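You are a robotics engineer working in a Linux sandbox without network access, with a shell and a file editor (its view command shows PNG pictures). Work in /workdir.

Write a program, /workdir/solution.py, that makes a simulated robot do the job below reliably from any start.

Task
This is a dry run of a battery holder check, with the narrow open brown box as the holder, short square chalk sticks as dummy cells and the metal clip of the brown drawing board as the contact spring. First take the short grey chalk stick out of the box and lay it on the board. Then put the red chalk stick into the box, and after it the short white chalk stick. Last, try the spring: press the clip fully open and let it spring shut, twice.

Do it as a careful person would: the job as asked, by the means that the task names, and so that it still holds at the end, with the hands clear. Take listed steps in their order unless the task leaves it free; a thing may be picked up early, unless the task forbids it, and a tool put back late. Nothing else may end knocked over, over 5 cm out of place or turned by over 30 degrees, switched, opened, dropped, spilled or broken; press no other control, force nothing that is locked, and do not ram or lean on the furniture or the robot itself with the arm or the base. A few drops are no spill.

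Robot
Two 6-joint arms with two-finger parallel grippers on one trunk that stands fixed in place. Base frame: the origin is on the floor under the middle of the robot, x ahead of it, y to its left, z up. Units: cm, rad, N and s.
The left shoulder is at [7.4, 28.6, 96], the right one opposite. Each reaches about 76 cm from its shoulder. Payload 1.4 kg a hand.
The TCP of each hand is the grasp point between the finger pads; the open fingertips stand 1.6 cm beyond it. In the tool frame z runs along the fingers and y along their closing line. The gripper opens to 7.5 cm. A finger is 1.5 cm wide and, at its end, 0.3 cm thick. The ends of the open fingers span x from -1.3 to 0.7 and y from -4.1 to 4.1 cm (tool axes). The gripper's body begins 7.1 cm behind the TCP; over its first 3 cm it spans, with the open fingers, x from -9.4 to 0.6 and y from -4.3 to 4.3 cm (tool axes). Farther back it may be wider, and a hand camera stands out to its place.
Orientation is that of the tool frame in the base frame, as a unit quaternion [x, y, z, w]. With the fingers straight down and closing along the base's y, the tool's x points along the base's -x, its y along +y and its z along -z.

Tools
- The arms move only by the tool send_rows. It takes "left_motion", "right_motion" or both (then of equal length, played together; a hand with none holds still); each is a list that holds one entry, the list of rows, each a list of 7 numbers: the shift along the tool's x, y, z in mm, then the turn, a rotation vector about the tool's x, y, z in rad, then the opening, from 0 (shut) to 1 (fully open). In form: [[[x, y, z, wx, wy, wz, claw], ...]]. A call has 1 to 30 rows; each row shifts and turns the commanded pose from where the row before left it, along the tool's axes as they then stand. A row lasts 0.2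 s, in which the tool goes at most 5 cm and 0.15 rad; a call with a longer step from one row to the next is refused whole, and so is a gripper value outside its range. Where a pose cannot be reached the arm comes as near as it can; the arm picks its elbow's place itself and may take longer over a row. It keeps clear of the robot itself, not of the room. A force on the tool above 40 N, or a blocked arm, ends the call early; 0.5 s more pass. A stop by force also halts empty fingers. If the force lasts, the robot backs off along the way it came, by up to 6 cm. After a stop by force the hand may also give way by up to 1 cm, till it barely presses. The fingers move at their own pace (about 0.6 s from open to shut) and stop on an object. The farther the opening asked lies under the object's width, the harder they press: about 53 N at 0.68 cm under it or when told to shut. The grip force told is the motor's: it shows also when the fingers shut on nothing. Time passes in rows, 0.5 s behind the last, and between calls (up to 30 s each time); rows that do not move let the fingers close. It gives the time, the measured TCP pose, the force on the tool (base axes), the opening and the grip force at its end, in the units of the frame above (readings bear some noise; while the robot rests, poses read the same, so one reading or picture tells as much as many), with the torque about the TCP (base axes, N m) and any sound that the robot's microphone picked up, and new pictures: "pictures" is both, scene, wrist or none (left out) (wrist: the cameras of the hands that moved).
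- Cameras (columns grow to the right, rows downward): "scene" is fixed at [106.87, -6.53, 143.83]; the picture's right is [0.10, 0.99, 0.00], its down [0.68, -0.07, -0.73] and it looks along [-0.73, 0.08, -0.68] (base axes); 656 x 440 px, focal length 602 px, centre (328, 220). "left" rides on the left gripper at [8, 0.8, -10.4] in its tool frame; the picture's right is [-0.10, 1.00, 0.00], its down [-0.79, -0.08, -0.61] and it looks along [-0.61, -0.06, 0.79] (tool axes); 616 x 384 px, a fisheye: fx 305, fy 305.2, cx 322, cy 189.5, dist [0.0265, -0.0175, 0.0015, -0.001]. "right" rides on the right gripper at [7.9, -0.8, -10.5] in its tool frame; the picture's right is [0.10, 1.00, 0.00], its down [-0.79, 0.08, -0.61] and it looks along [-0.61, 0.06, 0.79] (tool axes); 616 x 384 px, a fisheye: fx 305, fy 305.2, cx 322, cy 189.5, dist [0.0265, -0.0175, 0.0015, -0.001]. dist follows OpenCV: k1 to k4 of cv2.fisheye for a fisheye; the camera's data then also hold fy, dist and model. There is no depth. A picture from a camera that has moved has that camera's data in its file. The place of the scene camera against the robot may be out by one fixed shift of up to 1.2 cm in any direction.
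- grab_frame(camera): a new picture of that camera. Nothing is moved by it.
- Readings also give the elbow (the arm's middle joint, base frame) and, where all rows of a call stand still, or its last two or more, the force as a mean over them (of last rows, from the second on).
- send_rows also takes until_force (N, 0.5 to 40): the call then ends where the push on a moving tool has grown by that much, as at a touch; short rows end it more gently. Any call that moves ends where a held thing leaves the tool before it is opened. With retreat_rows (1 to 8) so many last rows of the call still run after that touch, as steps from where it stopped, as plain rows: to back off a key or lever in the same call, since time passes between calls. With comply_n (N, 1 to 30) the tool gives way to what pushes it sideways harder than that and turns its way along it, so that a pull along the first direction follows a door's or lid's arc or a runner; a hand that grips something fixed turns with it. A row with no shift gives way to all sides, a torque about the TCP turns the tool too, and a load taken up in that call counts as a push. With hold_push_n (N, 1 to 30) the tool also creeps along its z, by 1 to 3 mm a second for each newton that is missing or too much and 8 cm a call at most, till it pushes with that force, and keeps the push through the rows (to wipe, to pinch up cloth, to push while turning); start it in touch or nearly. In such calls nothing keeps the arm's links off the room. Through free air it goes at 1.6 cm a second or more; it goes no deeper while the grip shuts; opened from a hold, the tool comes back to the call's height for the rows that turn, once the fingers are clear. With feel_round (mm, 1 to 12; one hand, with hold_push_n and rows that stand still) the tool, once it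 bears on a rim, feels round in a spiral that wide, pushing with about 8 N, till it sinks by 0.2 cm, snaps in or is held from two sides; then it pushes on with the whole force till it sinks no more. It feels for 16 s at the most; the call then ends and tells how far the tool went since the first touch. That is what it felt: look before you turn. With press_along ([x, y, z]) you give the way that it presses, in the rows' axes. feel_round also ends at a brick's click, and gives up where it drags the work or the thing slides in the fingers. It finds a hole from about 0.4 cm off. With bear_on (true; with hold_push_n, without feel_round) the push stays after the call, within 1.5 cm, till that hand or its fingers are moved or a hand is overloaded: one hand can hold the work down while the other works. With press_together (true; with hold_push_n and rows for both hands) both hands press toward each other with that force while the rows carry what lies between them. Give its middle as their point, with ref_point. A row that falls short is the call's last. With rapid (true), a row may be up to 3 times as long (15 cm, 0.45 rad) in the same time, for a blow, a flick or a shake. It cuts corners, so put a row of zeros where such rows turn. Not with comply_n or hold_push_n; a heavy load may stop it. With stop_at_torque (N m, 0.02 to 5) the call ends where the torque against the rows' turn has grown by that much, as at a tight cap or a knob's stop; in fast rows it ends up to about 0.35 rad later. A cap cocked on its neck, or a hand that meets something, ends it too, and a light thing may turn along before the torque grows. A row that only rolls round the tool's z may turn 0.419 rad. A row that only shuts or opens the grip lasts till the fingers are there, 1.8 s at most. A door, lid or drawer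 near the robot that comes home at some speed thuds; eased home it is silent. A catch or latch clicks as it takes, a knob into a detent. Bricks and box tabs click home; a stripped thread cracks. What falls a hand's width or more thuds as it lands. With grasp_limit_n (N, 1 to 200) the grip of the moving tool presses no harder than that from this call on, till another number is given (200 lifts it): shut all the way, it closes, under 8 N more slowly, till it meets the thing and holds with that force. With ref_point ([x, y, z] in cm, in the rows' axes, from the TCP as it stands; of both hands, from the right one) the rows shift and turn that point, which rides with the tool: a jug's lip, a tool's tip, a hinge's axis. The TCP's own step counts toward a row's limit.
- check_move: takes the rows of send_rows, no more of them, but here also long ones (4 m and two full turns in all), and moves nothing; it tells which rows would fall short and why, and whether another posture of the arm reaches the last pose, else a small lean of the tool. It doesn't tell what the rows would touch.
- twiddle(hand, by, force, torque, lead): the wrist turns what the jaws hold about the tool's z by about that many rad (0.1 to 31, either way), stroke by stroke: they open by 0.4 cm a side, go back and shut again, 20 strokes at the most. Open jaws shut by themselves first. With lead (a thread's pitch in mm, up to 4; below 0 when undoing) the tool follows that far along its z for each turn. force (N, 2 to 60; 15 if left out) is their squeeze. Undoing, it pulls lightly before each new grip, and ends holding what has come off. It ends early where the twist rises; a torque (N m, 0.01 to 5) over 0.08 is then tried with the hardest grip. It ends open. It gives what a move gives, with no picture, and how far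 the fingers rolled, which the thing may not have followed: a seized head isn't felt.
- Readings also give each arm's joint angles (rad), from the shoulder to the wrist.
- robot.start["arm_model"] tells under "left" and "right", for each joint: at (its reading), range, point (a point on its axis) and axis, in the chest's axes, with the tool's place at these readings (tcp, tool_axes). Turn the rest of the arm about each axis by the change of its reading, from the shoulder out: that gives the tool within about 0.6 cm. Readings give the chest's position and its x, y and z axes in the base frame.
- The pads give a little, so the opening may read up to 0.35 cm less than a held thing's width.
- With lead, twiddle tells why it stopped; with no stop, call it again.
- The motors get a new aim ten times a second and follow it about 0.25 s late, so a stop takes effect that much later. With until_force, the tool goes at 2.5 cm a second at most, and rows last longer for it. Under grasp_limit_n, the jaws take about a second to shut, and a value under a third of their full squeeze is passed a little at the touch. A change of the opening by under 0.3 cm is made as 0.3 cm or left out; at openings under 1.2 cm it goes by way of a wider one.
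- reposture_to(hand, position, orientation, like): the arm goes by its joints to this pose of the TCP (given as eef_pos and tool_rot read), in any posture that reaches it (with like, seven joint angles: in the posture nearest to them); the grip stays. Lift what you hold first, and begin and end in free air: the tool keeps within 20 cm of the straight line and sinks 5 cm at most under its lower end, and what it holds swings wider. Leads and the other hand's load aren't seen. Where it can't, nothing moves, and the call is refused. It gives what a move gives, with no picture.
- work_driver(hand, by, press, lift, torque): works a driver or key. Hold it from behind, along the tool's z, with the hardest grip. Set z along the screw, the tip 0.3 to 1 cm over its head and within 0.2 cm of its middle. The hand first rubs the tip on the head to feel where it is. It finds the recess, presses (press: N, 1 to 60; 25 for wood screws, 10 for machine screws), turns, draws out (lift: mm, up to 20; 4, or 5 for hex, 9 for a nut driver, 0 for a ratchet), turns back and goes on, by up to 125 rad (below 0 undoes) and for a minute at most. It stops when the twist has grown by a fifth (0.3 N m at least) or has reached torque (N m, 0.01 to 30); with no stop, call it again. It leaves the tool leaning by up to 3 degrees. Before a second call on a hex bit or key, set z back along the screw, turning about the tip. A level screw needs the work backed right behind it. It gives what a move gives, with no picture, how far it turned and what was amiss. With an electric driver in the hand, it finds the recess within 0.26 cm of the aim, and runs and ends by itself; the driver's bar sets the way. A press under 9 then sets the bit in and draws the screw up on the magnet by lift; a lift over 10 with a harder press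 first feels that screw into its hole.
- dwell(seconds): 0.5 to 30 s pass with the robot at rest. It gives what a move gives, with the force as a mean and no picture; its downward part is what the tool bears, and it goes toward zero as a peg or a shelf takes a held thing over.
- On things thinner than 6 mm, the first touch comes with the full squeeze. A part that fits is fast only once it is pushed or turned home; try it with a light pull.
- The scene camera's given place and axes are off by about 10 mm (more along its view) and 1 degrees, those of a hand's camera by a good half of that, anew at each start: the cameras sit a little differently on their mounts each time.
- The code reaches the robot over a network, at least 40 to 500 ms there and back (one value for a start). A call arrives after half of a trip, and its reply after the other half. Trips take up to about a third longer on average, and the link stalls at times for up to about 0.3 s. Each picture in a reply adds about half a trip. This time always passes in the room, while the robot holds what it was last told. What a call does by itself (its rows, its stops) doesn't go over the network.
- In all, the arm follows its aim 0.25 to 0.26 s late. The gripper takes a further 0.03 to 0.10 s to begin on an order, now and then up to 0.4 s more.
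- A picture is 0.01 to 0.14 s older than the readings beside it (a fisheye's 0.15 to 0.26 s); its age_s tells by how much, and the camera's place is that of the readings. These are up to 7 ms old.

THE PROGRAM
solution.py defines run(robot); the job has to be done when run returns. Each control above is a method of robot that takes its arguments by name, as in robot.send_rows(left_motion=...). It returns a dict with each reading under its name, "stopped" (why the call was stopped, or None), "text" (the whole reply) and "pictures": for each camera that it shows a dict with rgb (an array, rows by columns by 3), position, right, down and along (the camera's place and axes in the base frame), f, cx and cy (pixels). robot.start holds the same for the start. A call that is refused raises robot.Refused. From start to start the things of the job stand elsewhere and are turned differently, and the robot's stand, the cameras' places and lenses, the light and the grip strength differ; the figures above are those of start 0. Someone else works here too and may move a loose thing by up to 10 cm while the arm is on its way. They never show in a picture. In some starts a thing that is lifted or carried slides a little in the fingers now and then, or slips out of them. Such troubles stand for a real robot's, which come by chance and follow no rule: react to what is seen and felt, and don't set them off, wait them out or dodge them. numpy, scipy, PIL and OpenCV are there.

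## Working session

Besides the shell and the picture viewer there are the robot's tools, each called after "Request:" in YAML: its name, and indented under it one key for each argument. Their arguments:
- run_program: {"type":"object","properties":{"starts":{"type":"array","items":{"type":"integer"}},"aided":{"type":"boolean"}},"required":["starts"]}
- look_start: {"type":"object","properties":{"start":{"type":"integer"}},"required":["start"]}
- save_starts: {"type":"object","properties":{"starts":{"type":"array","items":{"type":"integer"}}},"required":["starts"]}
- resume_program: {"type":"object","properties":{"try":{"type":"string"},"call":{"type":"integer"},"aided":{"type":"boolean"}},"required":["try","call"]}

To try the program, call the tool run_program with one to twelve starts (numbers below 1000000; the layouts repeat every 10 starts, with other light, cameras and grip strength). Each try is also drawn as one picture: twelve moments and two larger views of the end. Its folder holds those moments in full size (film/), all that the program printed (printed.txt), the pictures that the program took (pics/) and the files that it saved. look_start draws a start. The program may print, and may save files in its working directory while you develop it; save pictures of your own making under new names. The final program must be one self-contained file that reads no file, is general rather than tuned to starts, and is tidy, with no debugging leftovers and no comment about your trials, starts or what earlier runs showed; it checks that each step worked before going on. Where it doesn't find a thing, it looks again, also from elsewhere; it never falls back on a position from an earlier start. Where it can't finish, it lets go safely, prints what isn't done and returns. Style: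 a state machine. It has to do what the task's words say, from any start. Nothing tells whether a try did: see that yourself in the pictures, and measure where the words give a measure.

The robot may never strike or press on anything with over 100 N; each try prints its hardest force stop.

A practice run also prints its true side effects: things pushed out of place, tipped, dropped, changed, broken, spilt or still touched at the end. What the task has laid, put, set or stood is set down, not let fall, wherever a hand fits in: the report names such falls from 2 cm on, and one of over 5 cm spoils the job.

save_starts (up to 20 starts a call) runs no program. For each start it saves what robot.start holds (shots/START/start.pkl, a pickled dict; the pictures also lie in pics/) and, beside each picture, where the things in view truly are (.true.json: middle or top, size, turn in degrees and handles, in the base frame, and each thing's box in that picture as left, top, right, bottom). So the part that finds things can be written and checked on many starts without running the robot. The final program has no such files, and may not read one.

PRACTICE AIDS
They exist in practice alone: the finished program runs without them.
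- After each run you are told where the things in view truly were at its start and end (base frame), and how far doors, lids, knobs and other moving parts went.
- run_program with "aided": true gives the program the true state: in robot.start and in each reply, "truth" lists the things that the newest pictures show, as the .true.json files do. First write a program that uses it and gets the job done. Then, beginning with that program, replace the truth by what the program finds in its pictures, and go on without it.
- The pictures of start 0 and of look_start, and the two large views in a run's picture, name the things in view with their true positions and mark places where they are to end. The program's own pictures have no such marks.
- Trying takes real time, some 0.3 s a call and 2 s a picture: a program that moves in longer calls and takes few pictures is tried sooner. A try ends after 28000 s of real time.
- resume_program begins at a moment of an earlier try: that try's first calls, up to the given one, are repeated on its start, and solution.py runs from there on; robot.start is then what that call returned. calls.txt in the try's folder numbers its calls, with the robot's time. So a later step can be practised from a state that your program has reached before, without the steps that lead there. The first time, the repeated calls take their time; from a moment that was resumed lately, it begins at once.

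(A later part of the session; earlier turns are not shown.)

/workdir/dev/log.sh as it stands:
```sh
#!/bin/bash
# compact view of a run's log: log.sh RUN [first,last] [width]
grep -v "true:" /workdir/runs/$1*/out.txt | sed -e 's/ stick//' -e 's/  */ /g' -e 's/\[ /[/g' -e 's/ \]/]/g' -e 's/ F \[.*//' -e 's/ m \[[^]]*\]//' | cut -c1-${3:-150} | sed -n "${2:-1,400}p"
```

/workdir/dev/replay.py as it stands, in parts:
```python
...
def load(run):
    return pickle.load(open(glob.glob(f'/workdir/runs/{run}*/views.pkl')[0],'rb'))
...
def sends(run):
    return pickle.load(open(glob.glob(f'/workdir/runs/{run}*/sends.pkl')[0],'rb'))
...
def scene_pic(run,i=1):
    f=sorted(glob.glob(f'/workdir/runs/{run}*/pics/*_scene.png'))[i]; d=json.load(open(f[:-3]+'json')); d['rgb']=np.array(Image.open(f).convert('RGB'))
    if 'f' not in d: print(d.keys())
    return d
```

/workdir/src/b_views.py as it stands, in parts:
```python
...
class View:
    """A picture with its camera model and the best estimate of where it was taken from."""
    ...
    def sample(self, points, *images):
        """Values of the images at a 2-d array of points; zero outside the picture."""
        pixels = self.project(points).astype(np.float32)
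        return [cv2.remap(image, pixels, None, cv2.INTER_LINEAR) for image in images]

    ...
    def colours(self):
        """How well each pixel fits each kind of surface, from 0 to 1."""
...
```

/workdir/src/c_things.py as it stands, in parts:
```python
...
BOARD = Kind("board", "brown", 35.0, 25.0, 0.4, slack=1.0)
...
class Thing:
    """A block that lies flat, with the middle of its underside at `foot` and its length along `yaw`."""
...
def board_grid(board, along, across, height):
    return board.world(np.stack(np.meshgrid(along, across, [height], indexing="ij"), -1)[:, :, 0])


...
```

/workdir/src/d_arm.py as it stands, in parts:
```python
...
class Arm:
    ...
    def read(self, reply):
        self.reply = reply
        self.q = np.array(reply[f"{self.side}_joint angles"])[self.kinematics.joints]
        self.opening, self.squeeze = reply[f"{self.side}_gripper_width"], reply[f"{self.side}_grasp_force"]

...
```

Request:
run_program:
  starts: [30,31,32,33,45,46,47,59]
  aided: true

```text
start 30: the program ran to its end; ended at 209 s after 126 calls; force stops 0; side effects: none; picture: runs/038_start30/film.png
truly, at the start (base frame, cm): grey pastel stick middle [63.0, -19.0, 76.5], turned 0.0 degrees; drawing board top [49.8, 16.4, 76.4], turned -176.0 degrees; sanguine pastel stick middle [43.8, -15.2, 76.3], turned -47.0 degrees; willow box top [63.0, -19.0, 76.1], turned -90.0 degrees; white pastel stick middle [52.5, -20.3, 76.3], turned 3.0 degrees; drawing board clip middle [50.9, 1.0, 77.4], turned to -0.0 degrees (shut 0.0, open 32.0); drawing board middle [49.9, 15.2, 76.9], turned -176.0 degrees; willow charcoal box middle [63.0, -19.0, 76.9], turned -90.0 degrees
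truly, at the end (base frame, cm): grey pastel stick middle [47.8, 9.3, 76.7], turned 43.0 degrees; drawing board top [49.8, 16.4, 76.4], turned -176.0 degrees; sanguine pastel stick middle [63.5, -22.1, 76.5], turned -90.0 degrees; willow box top [63.0, -19.1, 76.1], turned -90.0 degrees; white pastel stick middle [63.8, -14.7, 76.5], turned 91.0 degrees; drawing board clip middle [50.9, 1.0, 77.4], turned to -0.0 degrees (shut 0.0, open 32.0); drawing board middle [49.9, 15.2, 76.9], turned -176.0 degrees
truly, parts that move: drawing board clip turns from 0 (shut) to 32 (open) degrees: -0 at the start, -0 to 32 on the way, -0 at the end
The job is done.

start 31: the program ran to its end; ended at 348 s after 193 calls; force stops 0; side effects: none; picture: runs/038_start31/film.png
truly, at the start (base frame, cm): grey pastel stick middle [58.0, -14.0, 76.5], turned 0.0 degrees; drawing board top [44.5, 14.1, 76.4], turned -178.0 degrees; sanguine pastel stick middle [40.9, -14.7, 76.3], turned 22.0 degrees; willow box top [58.0, -14.0, 76.1], turned -90.0 degrees; white pastel stick middle [51.6, -15.3, 76.3], turned 142.0 degrees; drawing board clip middle [45.1, -1.3, 77.4], turned to -0.0 degrees (shut 0.0, open 32.0); drawing board middle [44.5, 12.9, 76.9], turned -178.0 degrees; willow charcoal box middle [58.0, -14.0, 76.9], turned -90.0 degrees
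truly, at the end (base frame, cm): grey pastel stick middle [44.5, 9.9, 76.7], turned 45.0 degrees; drawing board top [44.5, 14.1, 76.4], turned -178.0 degrees; sanguine pastel stick middle [58.1, -17.0, 76.5], turned -91.0 degrees; willow box top [57.9, -13.9, 76.1], turned -91.0 degrees; white pastel stick middle [59.4, -9.5, 76.5], turned -86.0 degrees; drawing board clip middle [45.1, -1.3, 77.4], turned to -0.0 degrees (shut 0.0, open 32.0); drawing board middle [44.5, 12.9, 76.9], turned -178.0 degrees
truly, parts that move: drawing board clip turns from 0 (shut) to 32 (open) degrees: -0 at the start, -0 to 32 on the way, -0 at the end
Setback in check_laid: the white stick does not lie where it should
Setback in lift: stopped in row 4 (right hand): the held thing left the tool; the commanded pose is now the measured one
The job is done.

start 32: the program ran to its end; ended at 218 s after 127 calls; force stops 0; side effects: none; picture: runs/038_start32/film.png
truly, at the start (base frame, cm): grey pastel stick middle [58.0, -9.0, 76.5], turned 0.0 degrees; drawing board top [48.0, 21.2, 76.4], turned 180.0 degrees; sanguine pastel stick middle [47.9, -2.2, 76.3], turned 161.0 degrees; willow box top [58.0, -9.0, 76.1], turned -90.0 degrees; white pastel stick middle [50.6, -7.9, 76.3], turned -41.0 degrees; drawing board clip middle [48.0, 5.8, 77.4], turned to -0.0 degrees (shut 0.0, open 32.0); drawing board middle [48.0, 20.0, 76.9], turned 180.0 degrees; willow charcoal box middle [58.0, -9.0, 76.9], turned -90.0 degrees; soft charcoal pencil middle [71.7, -22.5, 76.3], turned -170.0 degrees; medium charcoal pencil middle [75.0, -23.6, 76.3], turned -168.0 degrees
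truly, at the end (base frame, cm): grey pastel stick middle [40.9, 14.2, 76.7], turned 52.0 degrees; drawing board top [48.0, 21.2, 76.4], turned 180.0 degrees; sanguine pastel stick middle [58.1, -12.2, 76.5], turned -90.0 degrees; willow box top [57.7, -9.0, 76.1], turned -90.0 degrees; white pastel stick middle [58.0, -4.9, 76.5], turned 92.0 degrees; drawing board clip middle [48.0, 5.8, 77.4], turned to -0.0 degrees (shut 0.0, open 32.0); drawing board middle [48.0, 20.0, 76.9], turned 180.0 degrees
truly, parts that move: drawing board clip turns from 0 (shut) to 32 (open) degrees: -0 at the start, -0 to 32 on the way, -0 at the end
The job is done.

start 33: the program ran to its end; ended at 340 s after 123 calls; force stops 0; side effects: none; picture: runs/038_start33/film.png
truly, at the start (base frame, cm): grey pastel stick middle [63.0, -14.0, 76.5], turned 0.0 degrees; drawing board top [52.4, 11.7, 76.4], turned -3.0 degrees; sanguine pastel stick middle [54.0, -11.9, 76.3], turned -170.0 degrees; willow box top [63.0, -14.0, 76.1], turned -90.0 degrees; white pastel stick middle [47.8, -10.0, 76.3], turned 104.0 degrees; drawing board clip middle [53.0, 27.1, 77.4], turned to -0.0 degrees (shut 0.0, open 32.0); drawing board middle [52.4, 12.9, 76.9], turned -3.0 degrees; willow charcoal box middle [63.0, -14.0, 76.9], turned -90.0 degrees
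truly, at the end (base frame, cm): grey pastel stick middle [63.0, -14.0, 76.5], turned 0.0 degrees; drawing board top [52.4, 11.7, 76.4], turned -3.0 degrees; sanguine pastel stick middle [54.0, -11.9, 76.3], turned -170.0 degrees; willow box top [63.0, -14.0, 76.1], turned -90.0 degrees; white pastel stick middle [47.8, -10.0, 76.3], turned 104.0 degrees; drawing board clip middle [53.0, 27.1, 77.4], turned to -0.0 degrees (shut 0.0, open 32.0); drawing board middle [52.4, 12.9, 76.9], turned -3.0 degrees
truly, parts that move: drawing board clip turns from 0 (shut) to 32 (open) degrees: -0 at the start, -0 to -0 on the way, -0 at the end
Setback in align_with_stick: the grey stick is out of reach
Setback in align_with_stick: the grey stick is out of reach
Setback in align_with_stick: the grey stick is out of reach
Setback in align_with_stick: the grey stick is out of reach
Setback in align_with_stick: the grey stick is out of reach
Setback in align_with_stick: the grey stick is out of reach
Setback in align_with_stick: the grey stick is out of reach
Setback in align_with_stick: the grey stick is out of reach
Setback in align_with_stick: the grey stick is out of reach
Setback in align_with_stick: the grey stick is out of reach
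Setback in align_with_stick: the grey stick is out of reach
Not done: take the grey stick to the board
Not done: take the red stick to the box
Not done: take the white stick to the box
Not done: look over the sticks
Not done: press the clip fully open and let it spring shut
Not done: press the clip fully open and let it spring shut
Not done: look over the sticks

start 45: the program ran to its end; ended at 224 s after 123 calls; force stops 0; side effects: none; picture: runs/038_start45/film.png
truly, at the start (base frame, cm): grey pastel stick middle [58.0, -14.0, 76.5], turned 0.0 degrees; drawing board top [48.0, 16.2, 76.4], turned 180.0 degrees; sanguine pastel stick middle [49.8, -7.1, 76.3], turned -2.0 degrees; willow box top [58.0, -14.0, 76.1], turned -90.0 degrees; white pastel stick middle [38.7, -13.0, 76.3], turned 147.0 degrees; drawing board clip middle [48.0, 0.8, 77.4], turned to -0.0 degrees (shut 0.0, open 32.0); drawing board middle [48.0, 15.0, 76.9], turned 180.0 degrees
truly, at the end (base frame, cm): grey pastel stick middle [43.6, 9.3, 76.7], turned 46.0 degrees; drawing board top [48.0, 16.2, 76.4], turned 180.0 degrees; sanguine pastel stick middle [58.1, -17.0, 76.5], turned 91.0 degrees; willow box top [57.8, -14.0, 76.1], turned -90.0 degrees; white pastel stick middle [58.3, -10.0, 76.5], turned -89.0 degrees; drawing board clip middle [48.0, 0.8, 77.4], turned to -0.0 degrees (shut 0.0, open 32.0); drawing board middle [48.0, 15.0, 76.9], turned 180.0 degrees
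truly, parts that move: drawing board clip turns from 0 (shut) to 32 (open) degrees: -0 at the start, -0 to 32 on the way, -0 at the end
The job is done.

start 46: the program ran to its end; ended at 236 s after 142 calls; force stops 0; side effects: none; picture: runs/038_start46/film.png
truly, at the start (base frame, cm): grey pastel stick middle [53.0, -14.0, 76.5], turned 0.0 degrees; drawing board top [39.0, 18.2, 76.4], turned 4.0 degrees; sanguine pastel stick middle [33.3, -16.6, 76.3], turned 52.0 degrees; willow box top [53.0, -14.0, 76.1], turned -90.0 degrees; white pastel stick middle [44.3, -15.2, 76.3], turned 95.0 degrees; drawing board clip middle [38.0, 33.6, 77.4], turned to -0.0 degrees (shut 0.0, open 32.0); drawing board middle [38.9, 19.4, 76.9], turned 4.0 degrees; sandpaper block middle [62.0, -52.0, 76.4], turned -70.0 degrees; sponge middle [60.5, -76.0, 77.6]; vinyl eraser middle [71.0, -43.0, 76.6], turned 15.0 degrees; willow charcoal box middle [53.0, -14.0, 76.9], turned -90.0 degrees; soft charcoal pencil middle [66.7, -27.5, 76.3], turned -170.0 degrees
truly, at the end (base frame, cm): grey pastel stick middle [37.7, 13.3, 76.7], turned 55.0 degrees; drawing board top [39.0, 18.2, 76.4], turned 4.0 degrees; sanguine pastel stick middle [52.9, -17.2, 76.5], turned 91.0 degrees; willow box top [52.8, -14.1, 76.1], turned -90.0 degrees; white pastel stick middle [52.8, -10.4, 76.5], turned 90.0 degrees; drawing board clip middle [38.0, 33.6, 77.4], turned to -0.0 degrees (shut 0.0, open 32.0); drawing board middle [38.9, 19.4, 76.9], turned 4.0 degrees; willow charcoal box middle [52.8, -14.1, 76.9], turned -90.0 degrees
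truly, parts that move: drawing board clip turns from 0 (shut) to 32 (open) degrees: -0 at the start, -0 to 32 on the way, -0 at the end
The job is done.

start 47: the program ran to its end; ended at 238 s after 132 calls; force stops 0; side effects: none; picture: runs/038_start47/film.png
truly, at the start (base frame, cm): grey pastel stick middle [58.0, -14.0, 76.5], turned 0.0 degrees; drawing board top [48.0, 16.2, 76.4], turned 180.0 degrees; sanguine pastel stick middle [46.7, -21.0, 76.3], turned 177.0 degrees; willow box top [58.0, -14.0, 76.1], turned -90.0 degrees; white pastel stick middle [38.5, -16.1, 76.3], turned 31.0 degrees; drawing board clip middle [48.0, 0.8, 77.4], turned to -0.0 degrees (shut 0.0, open 32.0); drawing board middle [48.0, 15.0, 76.9], turned 180.0 degrees; willow charcoal box middle [58.0, -14.0, 76.9], turned -90.0 degrees; soft charcoal pencil middle [71.7, -27.5, 76.3], turned -170.0 degrees
truly, at the end (base frame, cm): grey pastel stick middle [43.9, 9.5, 76.7], turned 45.0 degrees; drawing board top [48.0, 16.2, 76.4], turned 180.0 degrees; sanguine pastel stick middle [58.0, -17.2, 76.5], turned 90.0 degrees; willow box top [57.7, -14.3, 76.1], turned -90.0 degrees; white pastel stick middle [58.5, -10.2, 76.5], turned 92.0 degrees; drawing board clip middle [48.0, 0.8, 77.4], turned to -0.0 degrees (shut 0.0, open 32.0); drawing board middle [48.0, 15.0, 76.9], turned 180.0 degrees
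truly, parts that move: drawing board clip turns from 0 (shut) to 32 (open) degrees: -0 at the start, -0 to 32 on the way, -0 at the end
The job is done.

start 59: the program ran to its end; ended at 214 s after 129 calls; force stops 0; side effects: none; picture: runs/038_start59/film.png
truly, at the start (base frame, cm): grey pastel stick middle [58.0, -14.0, 76.5], turned 0.0 degrees; drawing board top [45.1, 14.7, 76.4], turned 13.0 degrees; sanguine pastel stick middle [43.7, -7.6, 76.3], turned -172.0 degrees; willow box top [58.0, -14.0, 76.1], turned -90.0 degrees; white pastel stick middle [41.5, -13.1, 76.3], turned 53.0 degrees; drawing board clip middle [41.6, 29.8, 77.4], turned to -0.0 degrees (shut 0.0, open 32.0); drawing board middle [44.8, 15.9, 76.9], turned 13.0 degrees; willow charcoal box middle [58.0, -14.0, 76.9], turned -90.0 degrees
truly, at the end (base frame, cm): grey pastel stick middle [43.1, 8.0, 76.7], turned 45.0 degrees; drawing board top [45.1, 14.7, 76.4], turned 13.0 degrees; sanguine pastel stick middle [57.7, -17.3, 76.5], turned 90.0 degrees; willow box top [57.6, -14.1, 76.1], turned -90.0 degrees; white pastel stick middle [58.0, -10.2, 76.5], turned 91.0 degrees; drawing board clip middle [41.6, 29.8, 77.4], turned to -0.0 degrees (shut 0.0, open 32.0); drawing board middle [44.8, 15.9, 76.9], turned 13.0 degrees
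truly, parts that move: drawing board clip turns from 0 (shut) to 32 (open) degrees: -0 at the start, -0 to 32 on the way, -0 at the end
The job is done.
```

```bash
cd /workdir; dev/log.sh 038_start33 1,16 230 | cut -c1-200; python - <<'EOF'
exec(open('/workdir/dev/replay.py').read())
S=sends('038_start33'); print(np.degrees(S[12]['off']),np.degrees(S[-1]['off']))
import json
for n in (3,13): 
    st=pickle.load(open(f'shots/{n}/start.pkl','rb')); print(st['chest position'])
EOF
dev/log.sh 038_start31 1,200 300 | sed -n '/^carry white/,/^review/p' | sed -e 's/| boar[^|]*//' -e 's/| grey[^|]*//' -e 's/ tz [0-9.]*//' | cut -c1-190
```

```text
begin None t0 tip [30.86 -12.2 19.6] w 7.49 0.2 hpr [0. 0. 0.]
 look#0 t13 [37.33 -21.82 14.74] err [0.12 -0.25 -0.79] tz 75.47 | boar 52.2 11.5 y88 s0.88 v0.76
 look#1 t18 [46.9 -20.17 11.22] err [0.41 -0.04 0.22] tz 75.47 | boar 52.2 11.5 y88 s0.88 v0.76
 look#2 t24 [48.1 -18.06 7.84] err [-0.06 0.46 0.01] tz 75.64 | boar 52.4 12.8 y88 s0.94 v0.18
choose_step None t24 tip [48.1 -18.06 7.84] w 7.49 0.0 hpr [-27.59 0. 0.]
find_stick grey t24 tip [48.1 -18.06 7.84] w 7.49 0.0 hpr [-27.59 0. 0.]
 look#3 t39 [49.91 4.36 6.91] err [-0.05 -0.35 -0.13] tz 75.60 | boar 52.3 12.9 y88 s0.85 v0.57 | box 63.0 -14.1 y86 s0.87 v0.49 | red 53.9 -12.3 y10 s0.82 v1.00 | whit 48.0 -10.1 y103 s0.97 v1.00
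 look#4 t44 [50.9 3.46 6.59] err [-0.04 0.03 -0.29] tz 75.72 | boar 52.4 13.0 y88 s0.83 v0.46 | box 63.0 -14.1 y86 s0.87 v0.49 | red 53.9 -12.3 y10 s0.82 v1.00 | whit 48.0 -10.1 y103 s0.97 v1.00
 look#5 t51 [48.82 5.94 6.75] err [-0.13 -0.02 -0.19] tz 75.77 | boar 52.3 12.7 y88 s0.78 v0.34 | box 63.0 -14.1 y86 s0.87 v0.49 | red 53.9 -12.3 y10 s0.82 v1.00 | whit 47.9 -10.3 y104 s1.00 v1.00
align_with_stick grey t51 tip [48.82 5.94 6.75] w 7.49 0.0 hpr [-19.01 0. 0.]
 !! Setback('the grey is out of reach')
recover grey t51 tip [48.82 5.94 6.75] w 7.49 0.0 hpr [-19.01 0. 0.]
choose_step grey t55 tip [48.81 5.85 6.91] w 7.49 0.0 hpr [-19.01 0. 0.]
find_stick grey t55 tip [48.81 5.85 6.91] w 7.49 0.0 hpr [-19.01 0. 0.]
 look#6 t60 [40.29 14.07 6.91] err [-0.03 -0.19 -0.09] tz 75.77 | boar 52.7 13.6 y87 s0.76 v0.50 | box 63.0 -14.1 y86 s0.87 v0.49 | red 53.9 -12.3 y10 s0.82 v1.00 | whit 47.9 -10.3 y104 s1.00 v1.00 | 
 look#7 t74 [49.71 4.69 6.89] err [-0.22 -0.06 -0.1] tz 75.78 | boar 52.3 12.8 y87 s0.84 v0.56 | box 62.9 -14.1 y86 s0.86 v0.47 | red 53.9 -12.3 y10 s0.82 v1.00 | whit 47.9 -10.3 y104 s1.00 v1.00
[ 0.43 -0.    0.17 -1.78  1.3  -1.87] [ 0.37  0.32  0.22 -2.08  1.5  -2.03]
[0.0, 0.01, 95.99]
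[-0.0, 0.02, 96.0]
carry white t136 tip [52.21 -16.14 4.34] w 0.63 2.3 hpr [-37.19 3.44 3.44]
 look#16 t140 [57.87 -14.72 4.61] err [0.22 -0.22 0.58] | box 58.3 -14.7 y89 s1.00 v0.55 | red 58.7 -17.6 y86 s1.00 v0.52 | whit 52.2 -16.1 y-37 s0.00 v0.00
 hold whit 57.7 -15.0 y-95 s0.63 v0.32 [0.06 -0.19 0.] 0.18 2.4
 look#17 t149 [58.44 -11.34 3.64] err [-0.42 -0.15 -0.38] | box 58.4 -14.7 y90 s1.00 v0.58 | red 58.6 -17.7 y89 s0.99 v0.53 | whit 57.9 -14.9 y-90 s0.00 v0.00
 hold whit 58.3 -12.0 y90 s1.00 v0.40 [-0.91 0.08 0.] 0.24 2.6
 look#18 t152 [58.69 -10.07 3.81] err [-0.18 0.24 -0.24] | box 58.4 -10.0 y90 s0.96 v0.52 | red 58.6 -17.7 y89 s0.99 v0.53 | whit 58.4 -11.1 y89 s0.00 v0.00
 hold whit 58.6 -10.8 y92 s1.00 v0.39 [-0.08 0.05 0.] -0.67 2.2
set_down white t152 tip [58.69 -10.07 3.81] w 0.63 2.2 hpr [89.94 20.63 -13.75]
check_laid white t161 tip [59.91 -9.2 5.1] w 1.23 0.1 hpr [89.82 13.75 -13.75]
 look#19 t166 [56.62 -10.91 6.93] err [0.31 0.3 -0.09] | box 58.4 -14.6 y90 s0.90 v0.93 | red 58.7 -17.7 y89 s0.95 v1.00 | whit 58.9 -10.2 y90 s0.00 v0.00
 look#20 t177 [55.97 -10.92 7.39] err [0.37 0.07 0.39] | box 58.4 -14.6 y90 s0.89 v1.00 | red 58.7 -17.7 y89 s0.96 v1.00
 look#21 t181 [57.81 -13.06 6.04] err [-0.53 -0.09 -0.99] | box 58.4 -14.7 y89 s0.65 v0.74 | red 58.6 -17.7 y89 s1.00 v0.64
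 !! Setback('the white does not lie where it should')
recover white t181 tip [57.81 -13.06 6.04] w 7.5 0.0 hpr [77.77 0. 0.]
choose_step white t184 tip [57.66 -13.08 6.91] w 7.5 0.0 hpr [77.77 0. 0.]
find_stick white t184 tip [57.66 -13.08 6.91] w 7.5 0.0 hpr [77.77 0. 0.]
 look#22 t187 [56.69 -10.41 6.85] err [0.03 0.02 -0.16] | box 58.4 -14.6 y89 s0.89 v0.91 | red 58.7 -17.7 y89 s0.94 v1.00 | whit 59.3 -9.4 y89 s1.00 v0.91
 look#23 t199 [56.09 -11.22 7.19] err [0.48 -0.22 0.19] | box 58.4 -14.6 y90 s0.89 v1.00 | red 58.7 -17.7 y89 s0.95 v1.00
 look#24 t203 [58.47 -12.02 6.37] err [-0.24 0.14 -0.65] | box 58.4 -14.7 y90 s0.75 v0.71 | red 58.7 -17.7 y89 s0.98 v0.49
 look#25 t210 [57.09 -7.98 7.45] err [0.08 -0.21 0.43] | box 58.5 -14.5 y90 s0.91 v0.77 | red 58.8 -17.7 y88 s0.99 v0.75
choose_step white t210 tip [57.09 -7.98 7.45] w 7.5 0.1 hpr [-36.17 0. 0.]
review white t210 tip [57.09 -7.98 7.45] w 7.5 0.1 hpr [-36.17 0. 0.]
```

```bash
cd /workdir; ls runs/038_start33/pics | head -12; python - <<'EOF'
exec(open('/workdir/dev/replay.py').read())
V=load('038_start33'); 
print(V[3]['things'].get('grey stick'),V[4]['things'].get('grey stick'),V[5]['things'].get('grey stick'))
d=scene_pic('038_start33',1); v=View(d)
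im=cv2.resize(v.rgb[260:380,100:340],None,fx=2.5,fy=2.5,interpolation=cv2.INTER_CUBIC)
c=cv2.resize(np.uint8(np.dstack([v.colours[k] for k in ('brown','grey','table')])*255)[260:380,100:340],None,fx=2.5,fy=2.5)
w=[cv2.resize(V[i]['pic']['rgb'],(600,374)) for i in (2,5)]
cv2.imwrite('tmp/a.png',np.vstack([np.hstack([im,c]),np.hstack(w)])[...,::-1])
EOF
```

```text
000_left.json
000_left.png
000_right.json
000_right.png
000_scene.json
000_scene.png
006_scene.json
006_scene.png
008_right.json
008_right.png
011_right.json
011_right.png
None None None
```

View /workdir/tmp/a.png

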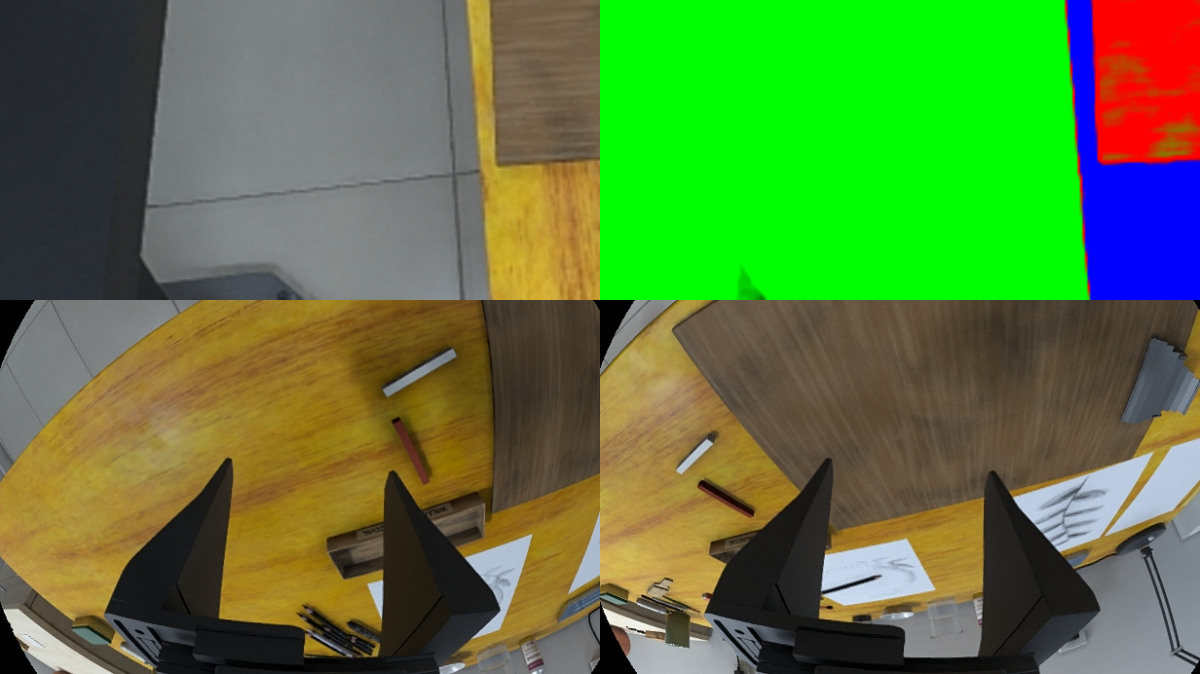

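```bash
cd /workdir; python - <<'EOF'
exec(open('/workdir/dev/replay.py').read())
V=load('038_start33'); 
for i in range(3,8): print(i,{k:(np.round(f,1),round(s,2)) for k,(f,y,s) in V[i]['things'].items() if k[0] in 'g' or k=='box'})
d=scene_pic('038_start33',1); v=View(d)
print(v.place)
c=np.uint8(np.dstack([v.colours[k] for k in ('brown','grey','table')])*255)
w=View(V[5]['pic']); cw=np.uint8(np.dstack([w.colours[k] for k in ('brown','grey','table')])*255)
w2=View(V[2]['pic']); cw2=np.uint8(np.dstack([w2.colours[k] for k in ('brown','grey','table')])*255)
cv2.imwrite('tmp/a.png',np.vstack([np.hstack([v.rgb,c]),cv2.resize(np.hstack([cw2,cw]),(2*v.rgb.shape[1],400))])[...,::-1])
EOF
```

```text
3 {'box': (array([ 63. , -14.1,  75.6]), np.float32(0.87))}
4 {'box': (array([ 63. , -14.1,  75.6]), np.float32(0.87))}
5 {'box': (array([ 63. , -14.1,  75.6]), np.float32(0.87))}
6 {'box': (array([ 63. , -14.1,  75.6]), np.float32(0.87)), 'grey stick': (array([56.6, 35.3, 75.8]), np.float32(0.68))}
7 {'box': (array([ 62.9, -14.1,  75.8]), np.float32(0.86))}
[ 39.95 -46.18 153.5 ]
```

View /workdir/tmp/a.png

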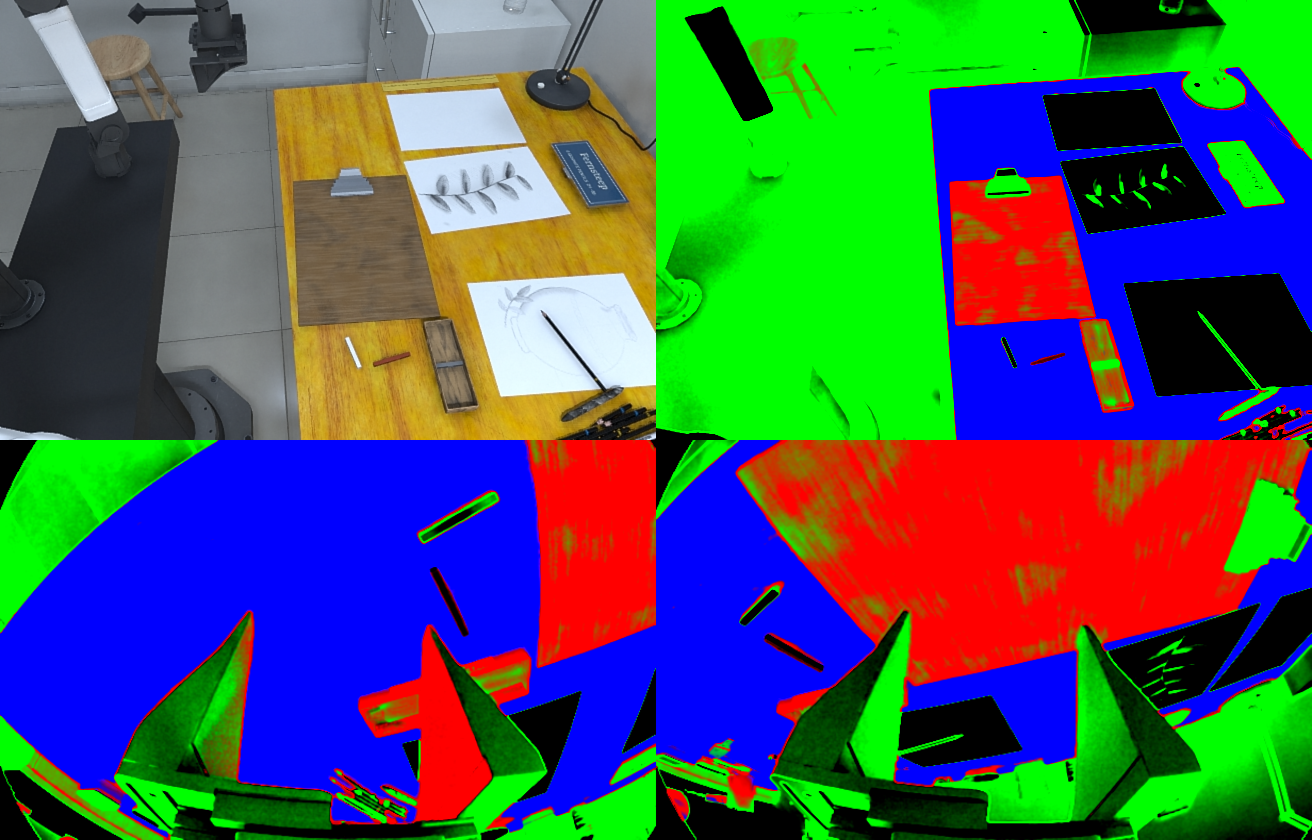

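Request:
save_starts:
  starts: [33,100,101,102,103,104,105,106,107,108,109,110,111,112,113,114,115,116,117,118]

```text
shots/33: start.pkl, pics/000_scene.true.json, pics/000_right.true.json, pics/000_left.true.json
shots/100: start.pkl, pics/000_scene.true.json, pics/000_right.true.json, pics/000_left.true.json
shots/101: start.pkl, pics/000_scene.true.json, pics/000_right.true.json, pics/000_left.true.json
shots/102: start.pkl, pics/000_scene.true.json, pics/000_right.true.json, pics/000_left.true.json
shots/103: start.pkl, pics/000_scene.true.json, pics/000_right.true.json, pics/000_left.true.json
shots/104: start.pkl, pics/000_scene.true.json, pics/000_right.true.json, pics/000_left.true.json
shots/105: start.pkl, pics/000_scene.true.json, pics/000_right.true.json, pics/000_left.true.json
shots/106: start.pkl, pics/000_scene.true.json, pics/000_right.true.json, pics/000_left.true.json
shots/107: start.pkl, pics/000_scene.true.json, pics/000_right.true.json, pics/000_left.true.json
shots/108: start.pkl, pics/000_scene.true.json, pics/000_right.true.json, pics/000_left.true.json
shots/109: start.pkl, pics/000_scene.true.json, pics/000_right.true.json, pics/000_left.true.json
shots/110: start.pkl, pics/000_scene.true.json, pics/000_right.true.json, pics/000_left.true.json
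shots/111: start.pkl, pics/000_scene.true.json, pics/000_right.true.json, pics/000_left.true.json
shots/112: start.pkl, pics/000_scene.true.json, pics/000_right.true.json, pics/000_left.true.json
shots/113: start.pkl, pics/000_scene.true.json, pics/000_right.true.json, pics/000_left.true.json
shots/114: start.pkl, pics/000_scene.true.json, pics/000_right.true.json, pics/000_left.true.json
shots/115: start.pkl, pics/000_scene.true.json, pics/000_right.true.json, pics/000_left.true.json
shots/116: start.pkl, pics/000_scene.true.json, pics/000_right.true.json, pics/000_left.true.json
shots/117: start.pkl, pics/000_scene.true.json, pics/000_right.true.json, pics/000_left.true.json
shots/118: start.pkl, pics/000_scene.true.json, pics/000_right.true.json, pics/000_left.true.json
```

Request:
save_starts:
  starts: [119,120,121,122,123,124,125,126,127,128,129,130,131,132,133,134,135,136,137,138]

```text
shots/119: start.pkl, pics/000_scene.true.json, pics/000_right.true.json, pics/000_left.true.json
shots/120: start.pkl, pics/000_scene.true.json, pics/000_right.true.json, pics/000_left.true.json
shots/121: start.pkl, pics/000_scene.true.json, pics/000_right.true.json, pics/000_left.true.json
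shots/122: start.pkl, pics/000_scene.true.json, pics/000_right.true.json, pics/000_left.true.json
shots/123: start.pkl, pics/000_scene.true.json, pics/000_right.true.json, pics/000_left.true.json
shots/124: start.pkl, pics/000_scene.true.json, pics/000_right.true.json, pics/000_left.true.json
shots/125: start.pkl, pics/000_scene.true.json, pics/000_right.true.json, pics/000_left.true.json
shots/126: start.pkl, pics/000_scene.true.json, pics/000_right.true.json, pics/000_left.true.json
shots/127: start.pkl, pics/000_scene.true.json, pics/000_right.true.json, pics/000_left.true.json
shots/128: start.pkl, pics/000_scene.true.json, pics/000_right.true.json, pics/000_left.true.json
shots/129: start.pkl, pics/000_scene.true.json, pics/000_right.true.json, pics/000_left.true.json
shots/130: start.pkl, pics/000_scene.true.json, pics/000_right.true.json, pics/000_left.true.json
shots/131: start.pkl, pics/000_scene.true.json, pics/000_right.true.json, pics/000_left.true.json
shots/132: start.pkl, pics/000_scene.true.json, pics/000_right.true.json, pics/000_left.true.json
shots/133: start.pkl, pics/000_scene.true.json, pics/000_right.true.json, pics/000_left.true.json
shots/134: start.pkl, pics/000_scene.true.json, pics/000_right.true.json, pics/000_left.true.json
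shots/135: start.pkl, pics/000_scene.true.json, pics/000_right.true.json, pics/000_left.true.json
shots/136: start.pkl, pics/000_scene.true.json, pics/000_right.true.json, pics/000_left.true.json
shots/137: start.pkl, pics/000_scene.true.json, pics/000_right.true.json, pics/000_left.true.json
shots/138: start.pkl, pics/000_scene.true.json, pics/000_right.true.json, pics/000_left.true.json
```

Request:
save_starts:
  starts: [139,140,141,142,143,144,145,146,147,148,149,150,151,152,153,154,155,156,157,158]

```text
shots/139: start.pkl, pics/000_scene.true.json, pics/000_right.true.json, pics/000_left.true.json
shots/140: start.pkl, pics/000_scene.true.json, pics/000_right.true.json, pics/000_left.true.json
shots/141: start.pkl, pics/000_scene.true.json, pics/000_right.true.json, pics/000_left.true.json
shots/142: start.pkl, pics/000_scene.true.json, pics/000_right.true.json, pics/000_left.true.json
shots/143: start.pkl, pics/000_scene.true.json, pics/000_right.true.json, pics/000_left.true.json
shots/144: start.pkl, pics/000_scene.true.json, pics/000_right.true.json, pics/000_left.true.json
shots/145: start.pkl, pics/000_scene.true.json, pics/000_right.true.json, pics/000_left.true.json
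shots/146: start.pkl, pics/000_scene.true.json, pics/000_right.true.json, pics/000_left.true.json
shots/147: start.pkl, pics/000_scene.true.json, pics/000_right.true.json, pics/000_left.true.json
shots/148: start.pkl, pics/000_scene.true.json, pics/000_right.true.json, pics/000_left.true.json
shots/149: start.pkl, pics/000_scene.true.json, pics/000_right.true.json, pics/000_left.true.json
shots/150: start.pkl, pics/000_scene.true.json, pics/000_right.true.json, pics/000_left.true.json
shots/151: start.pkl, pics/000_scene.true.json, pics/000_right.true.json, pics/000_left.true.json
shots/152: start.pkl, pics/000_scene.true.json, pics/000_right.true.json, pics/000_left.true.json
shots/153: start.pkl, pics/000_scene.true.json, pics/000_right.true.json, pics/000_left.true.json
shots/154: start.pkl, pics/000_scene.true.json, pics/000_right.true.json, pics/000_left.true.json
shots/155: start.pkl, pics/000_scene.true.json, pics/000_right.true.json, pics/000_left.true.json
shots/156: start.pkl, pics/000_scene.true.json, pics/000_right.true.json, pics/000_left.true.json
shots/157: start.pkl, pics/000_scene.true.json, pics/000_right.true.json, pics/000_left.true.json
shots/158: start.pkl, pics/000_scene.true.json, pics/000_right.true.json, pics/000_left.true.json
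```

```bash
cd /workdir; python - <<'EOF'
import pickle,cv2,numpy as np
ims=[]
for n in list(range(100,159))+[33]:
    st=pickle.load(open(f'shots/{n}/start.pkl','rb')); im=cv2.resize(st['pictures']['scene']['rgb'],(164,110),interpolation=cv2.INTER_AREA).copy(); cv2.putText(im,str(n),(2,12),0,0.4,(0,255,255),1); ims.append(im)
cv2.imwrite('tmp/a.png',np.vstack([np.hstack(ims[i:i+10]) for i in range(0,60,10)])[...,::-1])
EOF
```

```text
(no output)
```

View /workdir/tmp/a.png

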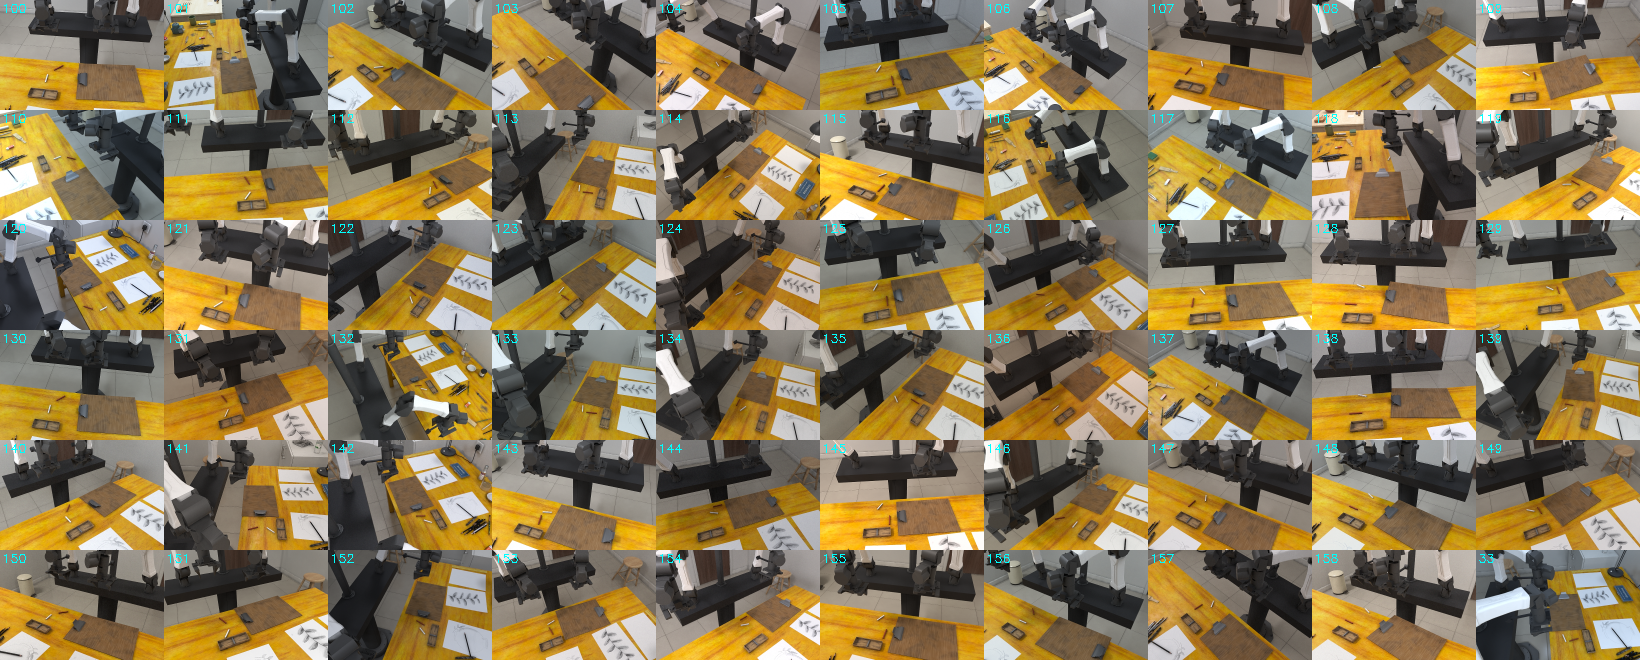

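```bash
cd /workdir; cat > dev/w1.py <<'EOF'
exec(open('/workdir/dev/replay.py').read())
rows=[]
for n in list(range(20))+[33]+list(range(100,159)):
    st=pickle.load(open(f'shots/{n}/start.pkl','rb'))
    T={}
    for f in glob.glob(f'shots/{n}/pics/*.true.json'):
        for t in json.load(open(f)): 
            if 'centre' in t: T[t['name']]=t
    if 'drawing board' not in T: continue
    t=T['drawing board']; brd=Thing(BOARD,np.r_[t['centre'][:2],76],np.radians(t['yaw']+90))
    for ci,cam in enumerate(('scene','left','right')):
        v=View(st['pictures'][cam]); im=cv2.GaussianBlur(v.rgb.astype(np.float32),(0,0),0.7)+6
        r,g,b=cv2.split(im); re,y=np.log(r/g),np.log(g/b)
        G=board_grid(brd,np.arange(-9,9,0.3),np.arange(-8,8,0.3),0.4)
        br,by,bg,sh=v.sample(G,re,y,g,v.shown); ok=(sh>0.99)&(bg>50)&(((G-v.place)@v.axes)[...,2]>3)
        sure=(y>0.9)&(re<0.5)&(r>70)
        if sure.sum()<500: continue
        neutral=(np.abs(re+y)<0.3)&(g>70)&(im.max(2)<250)
        bright=neutral&(g>0.9*np.median(g[sure]))
        m=lambda a,k:np.median(a[k]) if k.sum()>300 else np.nan
        rows.append([n,ci,m(br,ok),m(by,ok),m(re,sure),m(y,sure),m(re,neutral),m(y,neutral),m(re,bright),m(y,bright),bright.sum(),neutral.sum()])
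R=np.array(rows); np.save('tmp/W.npy',R)
names='brd_re brd_y tab_re tab_y neu_re neu_y bri_re bri_y nb nn'.split()
for ci in (0,1,2):
    Z=R[R[:,1]==ci]; print(ci,len(Z),np.isnan(Z).sum(0)[2:]); print(names); print(np.nanpercentile(Z[:,2:],[0,5,50,95,100],axis=0))
    for nm,a,b in (('re-tab',2,4),('re-neu',2,6),('re-bri',2,8),('y-neu',3,7),('y-bri',3,9)):
        d=Z[:,a]-Z[:,b]; print('  ',nm,'sd raw %.3f'%np.nanstd(Z[:,a]),'sd diff %.3f'%np.nanstd(d),np.nanpercentile(d,[0,50,100]))
EOF
python dev/w1.py
```

```text
Traceback (most recent call last):
  File "/workdir/dev/w1.py", line 25, in <module>
    Z=R[R[:,1]==ci]; print(ci,len(Z),np.isnan(Z).sum(0)[2:]); print(names); print(np.nanpercentile(Z[:,2:],[0,5,50,95,100],axis=0))
        ~^^^^^
IndexError: too many indices for array: array is 1-dimensional, but 2 were indexed
```

```bash
cd /workdir; python -c "
import json
for t in json.load(open('shots/100/pics/000_scene.true.json')): print(t)" | cut -c1-260
```

```text
time_s
things
```

```bash
cd /workdir; python -c "
import json
for t in json.load(open('shots/100/pics/000_scene.true.json'))['things']: print(t)" | cut -c1-200 | head -12; sed -i "s/for t in json.load(open(f)): /for t in json.load(open(f))['things']:/" dev/w1.py; python dev/w1.py
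```

```text
{'name': 'grey pastel stick', 'centre': [63.0, -19.0, 76.5], 'size': [4.7, 0.6, 0.6], 'yaw': 0.0, 'tilt': 0, 'foot_top_z': [76.1, 76.8], 'box': [166, 360, 181, 388]}
{'name': 'drawing board', 'top': [49.8, 16.4, 76.4], 'size': [24.4, 31.0], 'yaw': -176.0}
{'name': 'sanguine pastel stick', 'centre': [43.8, -15.2, 76.3], 'size': [6.5, 0.6, 0.6], 'yaw': -47.0, 'tilt': 0, 'foot_top_z': [76.0, 76.6], 'box': [215, 259, 254, 283]}
{'name': 'willow box', 'top': [63.0, -19.0, 76.1], 'size': [14.4, 4.4], 'yaw': -90.0}
{'name': 'white pastel stick', 'centre': [52.5, -20.3, 76.3], 'size': [5.6, 0.6, 0.6], 'yaw': 3.0, 'tilt': 0, 'foot_top_z': [76.0, 76.6], 'box': [179, 297, 193, 330]}
{'name': 'drawing board clip', 'centre': [50.9, 1.0, 77.4], 'handles': [[51.1, -1.8, 78.8]], 'moves': 'turns', 'axis': [1.0, 0.07, 0.0], 'pivot': [51.0, -0.4, 77.4], 'now': -0.0, 'shut_open': [0.0, 32
{'name': 'drawing board', 'centre': [49.9, 15.2, 76.9], 'size': [25.0, 35.0, 1.8], 'yaw': -176.0, 'tilt': 0, 'foot_top_z': [76.0, 77.8], 'box': [304, 254, 578, 409]}
{'name': 'willow charcoal box', 'centre': [63.0, -19.0, 76.9], 'size': [15.0, 5.0, 1.8], 'yaw': -90.0, 'tilt': 0, 'foot_top_z': [76.0, 77.8], 'box': [109, 350, 232, 402]}
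0 80 [0 0 0 0 0 0 0 0 0 0]
['brd_re', 'brd_y', 'tab_re', 'tab_y', 'neu_re', 'neu_y', 'bri_re', 'bri_y', 'nb', 'nn']
[[     0.12      0.23      0.17      1.05     -0.08     -0.05     -0.1      -0.07   7746.    82585.  ]
 [     0.18      0.27      0.24      1.21     -0.04     -0.02     -0.05     -0.04  41999.05  95956.  ]
 [     0.25      0.34      0.3       1.49      0.03      0.05      0.02      0.03  65562.   109383.  ]
 [     0.3       0.39      0.34      1.66      0.08      0.11      0.07      0.09  94465.15 140961.1 ]
 [     0.34      0.42      0.39      1.72      0.11      0.12      0.11      0.11 111640.   150349.  ]]
   re-tab sd raw 0.039 sd diff 0.012 [-0.09 -0.05 -0.  ]
   re-neu sd raw 0.039 sd diff 0.010 [0.19 0.22 0.24]
   re-bri sd raw 0.039 sd diff 0.012 [0.19 0.23 0.25]
   y-neu sd raw 0.038 sd diff 0.020 [0.23 0.29 0.33]
   y-bri sd raw 0.038 sd diff 0.024 [0.22 0.31 0.36]
1 80 [0 0 0 0 0 0 0 0 0 0]
['brd_re', 'brd_y', 'tab_re', 'tab_y', 'neu_re', 'neu_y', 'bri_re', 'bri_y', 'nb', 'nn']
[[    0.18     0.25     0.19     1.16    -0.04    -0.      -0.04    -0.01 21931.   42363.  ]
 [    0.19     0.29     0.24     1.22    -0.01     0.01    -0.02    -0.   28344.6  50357.15]
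 [    0.24     0.33     0.29     1.29     0.04     0.05     0.03     0.04 36631.5  64253.  ]
 [    0.29     0.38     0.33     1.37     0.08     0.1      0.08     0.09 42361.55 84227.85]
 [    0.31     0.41     0.35     1.4      0.09     0.11     0.09     0.11 44442.   92864.  ]]
   re-tab sd raw 0.030 sd diff 0.010 [-0.06 -0.05 -0.01]
   re-neu sd raw 0.030 sd diff 0.009 [0.19 0.21 0.24]
   re-bri sd raw 0.030 sd diff 0.009 [0.2  0.21 0.24]
   y-neu sd raw 0.031 sd diff 0.014 [0.25 0.28 0.32]
   y-bri sd raw 0.031 sd diff 0.013 [0.26 0.29 0.32]
2 80 [14 14  0  0  0  0  0  0  0  0]
['brd_re', 'brd_y', 'tab_re', 'tab_y', 'neu_re', 'neu_y', 'bri_re', 'bri_y', 'nb', 'nn']
[[    0.15     0.25     0.2      1.19    -0.04    -0.      -0.05    -0.02 11090.   33258.  ]
 [    0.17     0.26     0.22     1.22    -0.01     0.01    -0.02    -0.   16162.45 41313.15]
 [    0.24     0.33     0.29     1.34     0.04     0.06     0.03     0.05 28964.   58499.  ]
 [    0.28     0.39     0.33     1.48     0.08     0.11     0.08     0.1  41753.05 83027.45]
 [    0.33     0.42     0.39     1.51     0.13     0.14     0.13     0.12 47339.   90273.  ]]
   re-tab sd raw 0.034 sd diff 0.012 [-0.06 -0.05  0.03]
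   re-neu sd raw 0.034 sd diff 0.009 [0.18 0.2  0.23]
   re-bri sd raw 0.034 sd diff 0.010 [0.19 0.21 0.23]
   y-neu sd raw 0.037 sd diff 0.016 [0.23 0.27 0.31]
   y-bri sd raw 0.037 sd diff 0.015 [0.25 0.29 0.32]
```

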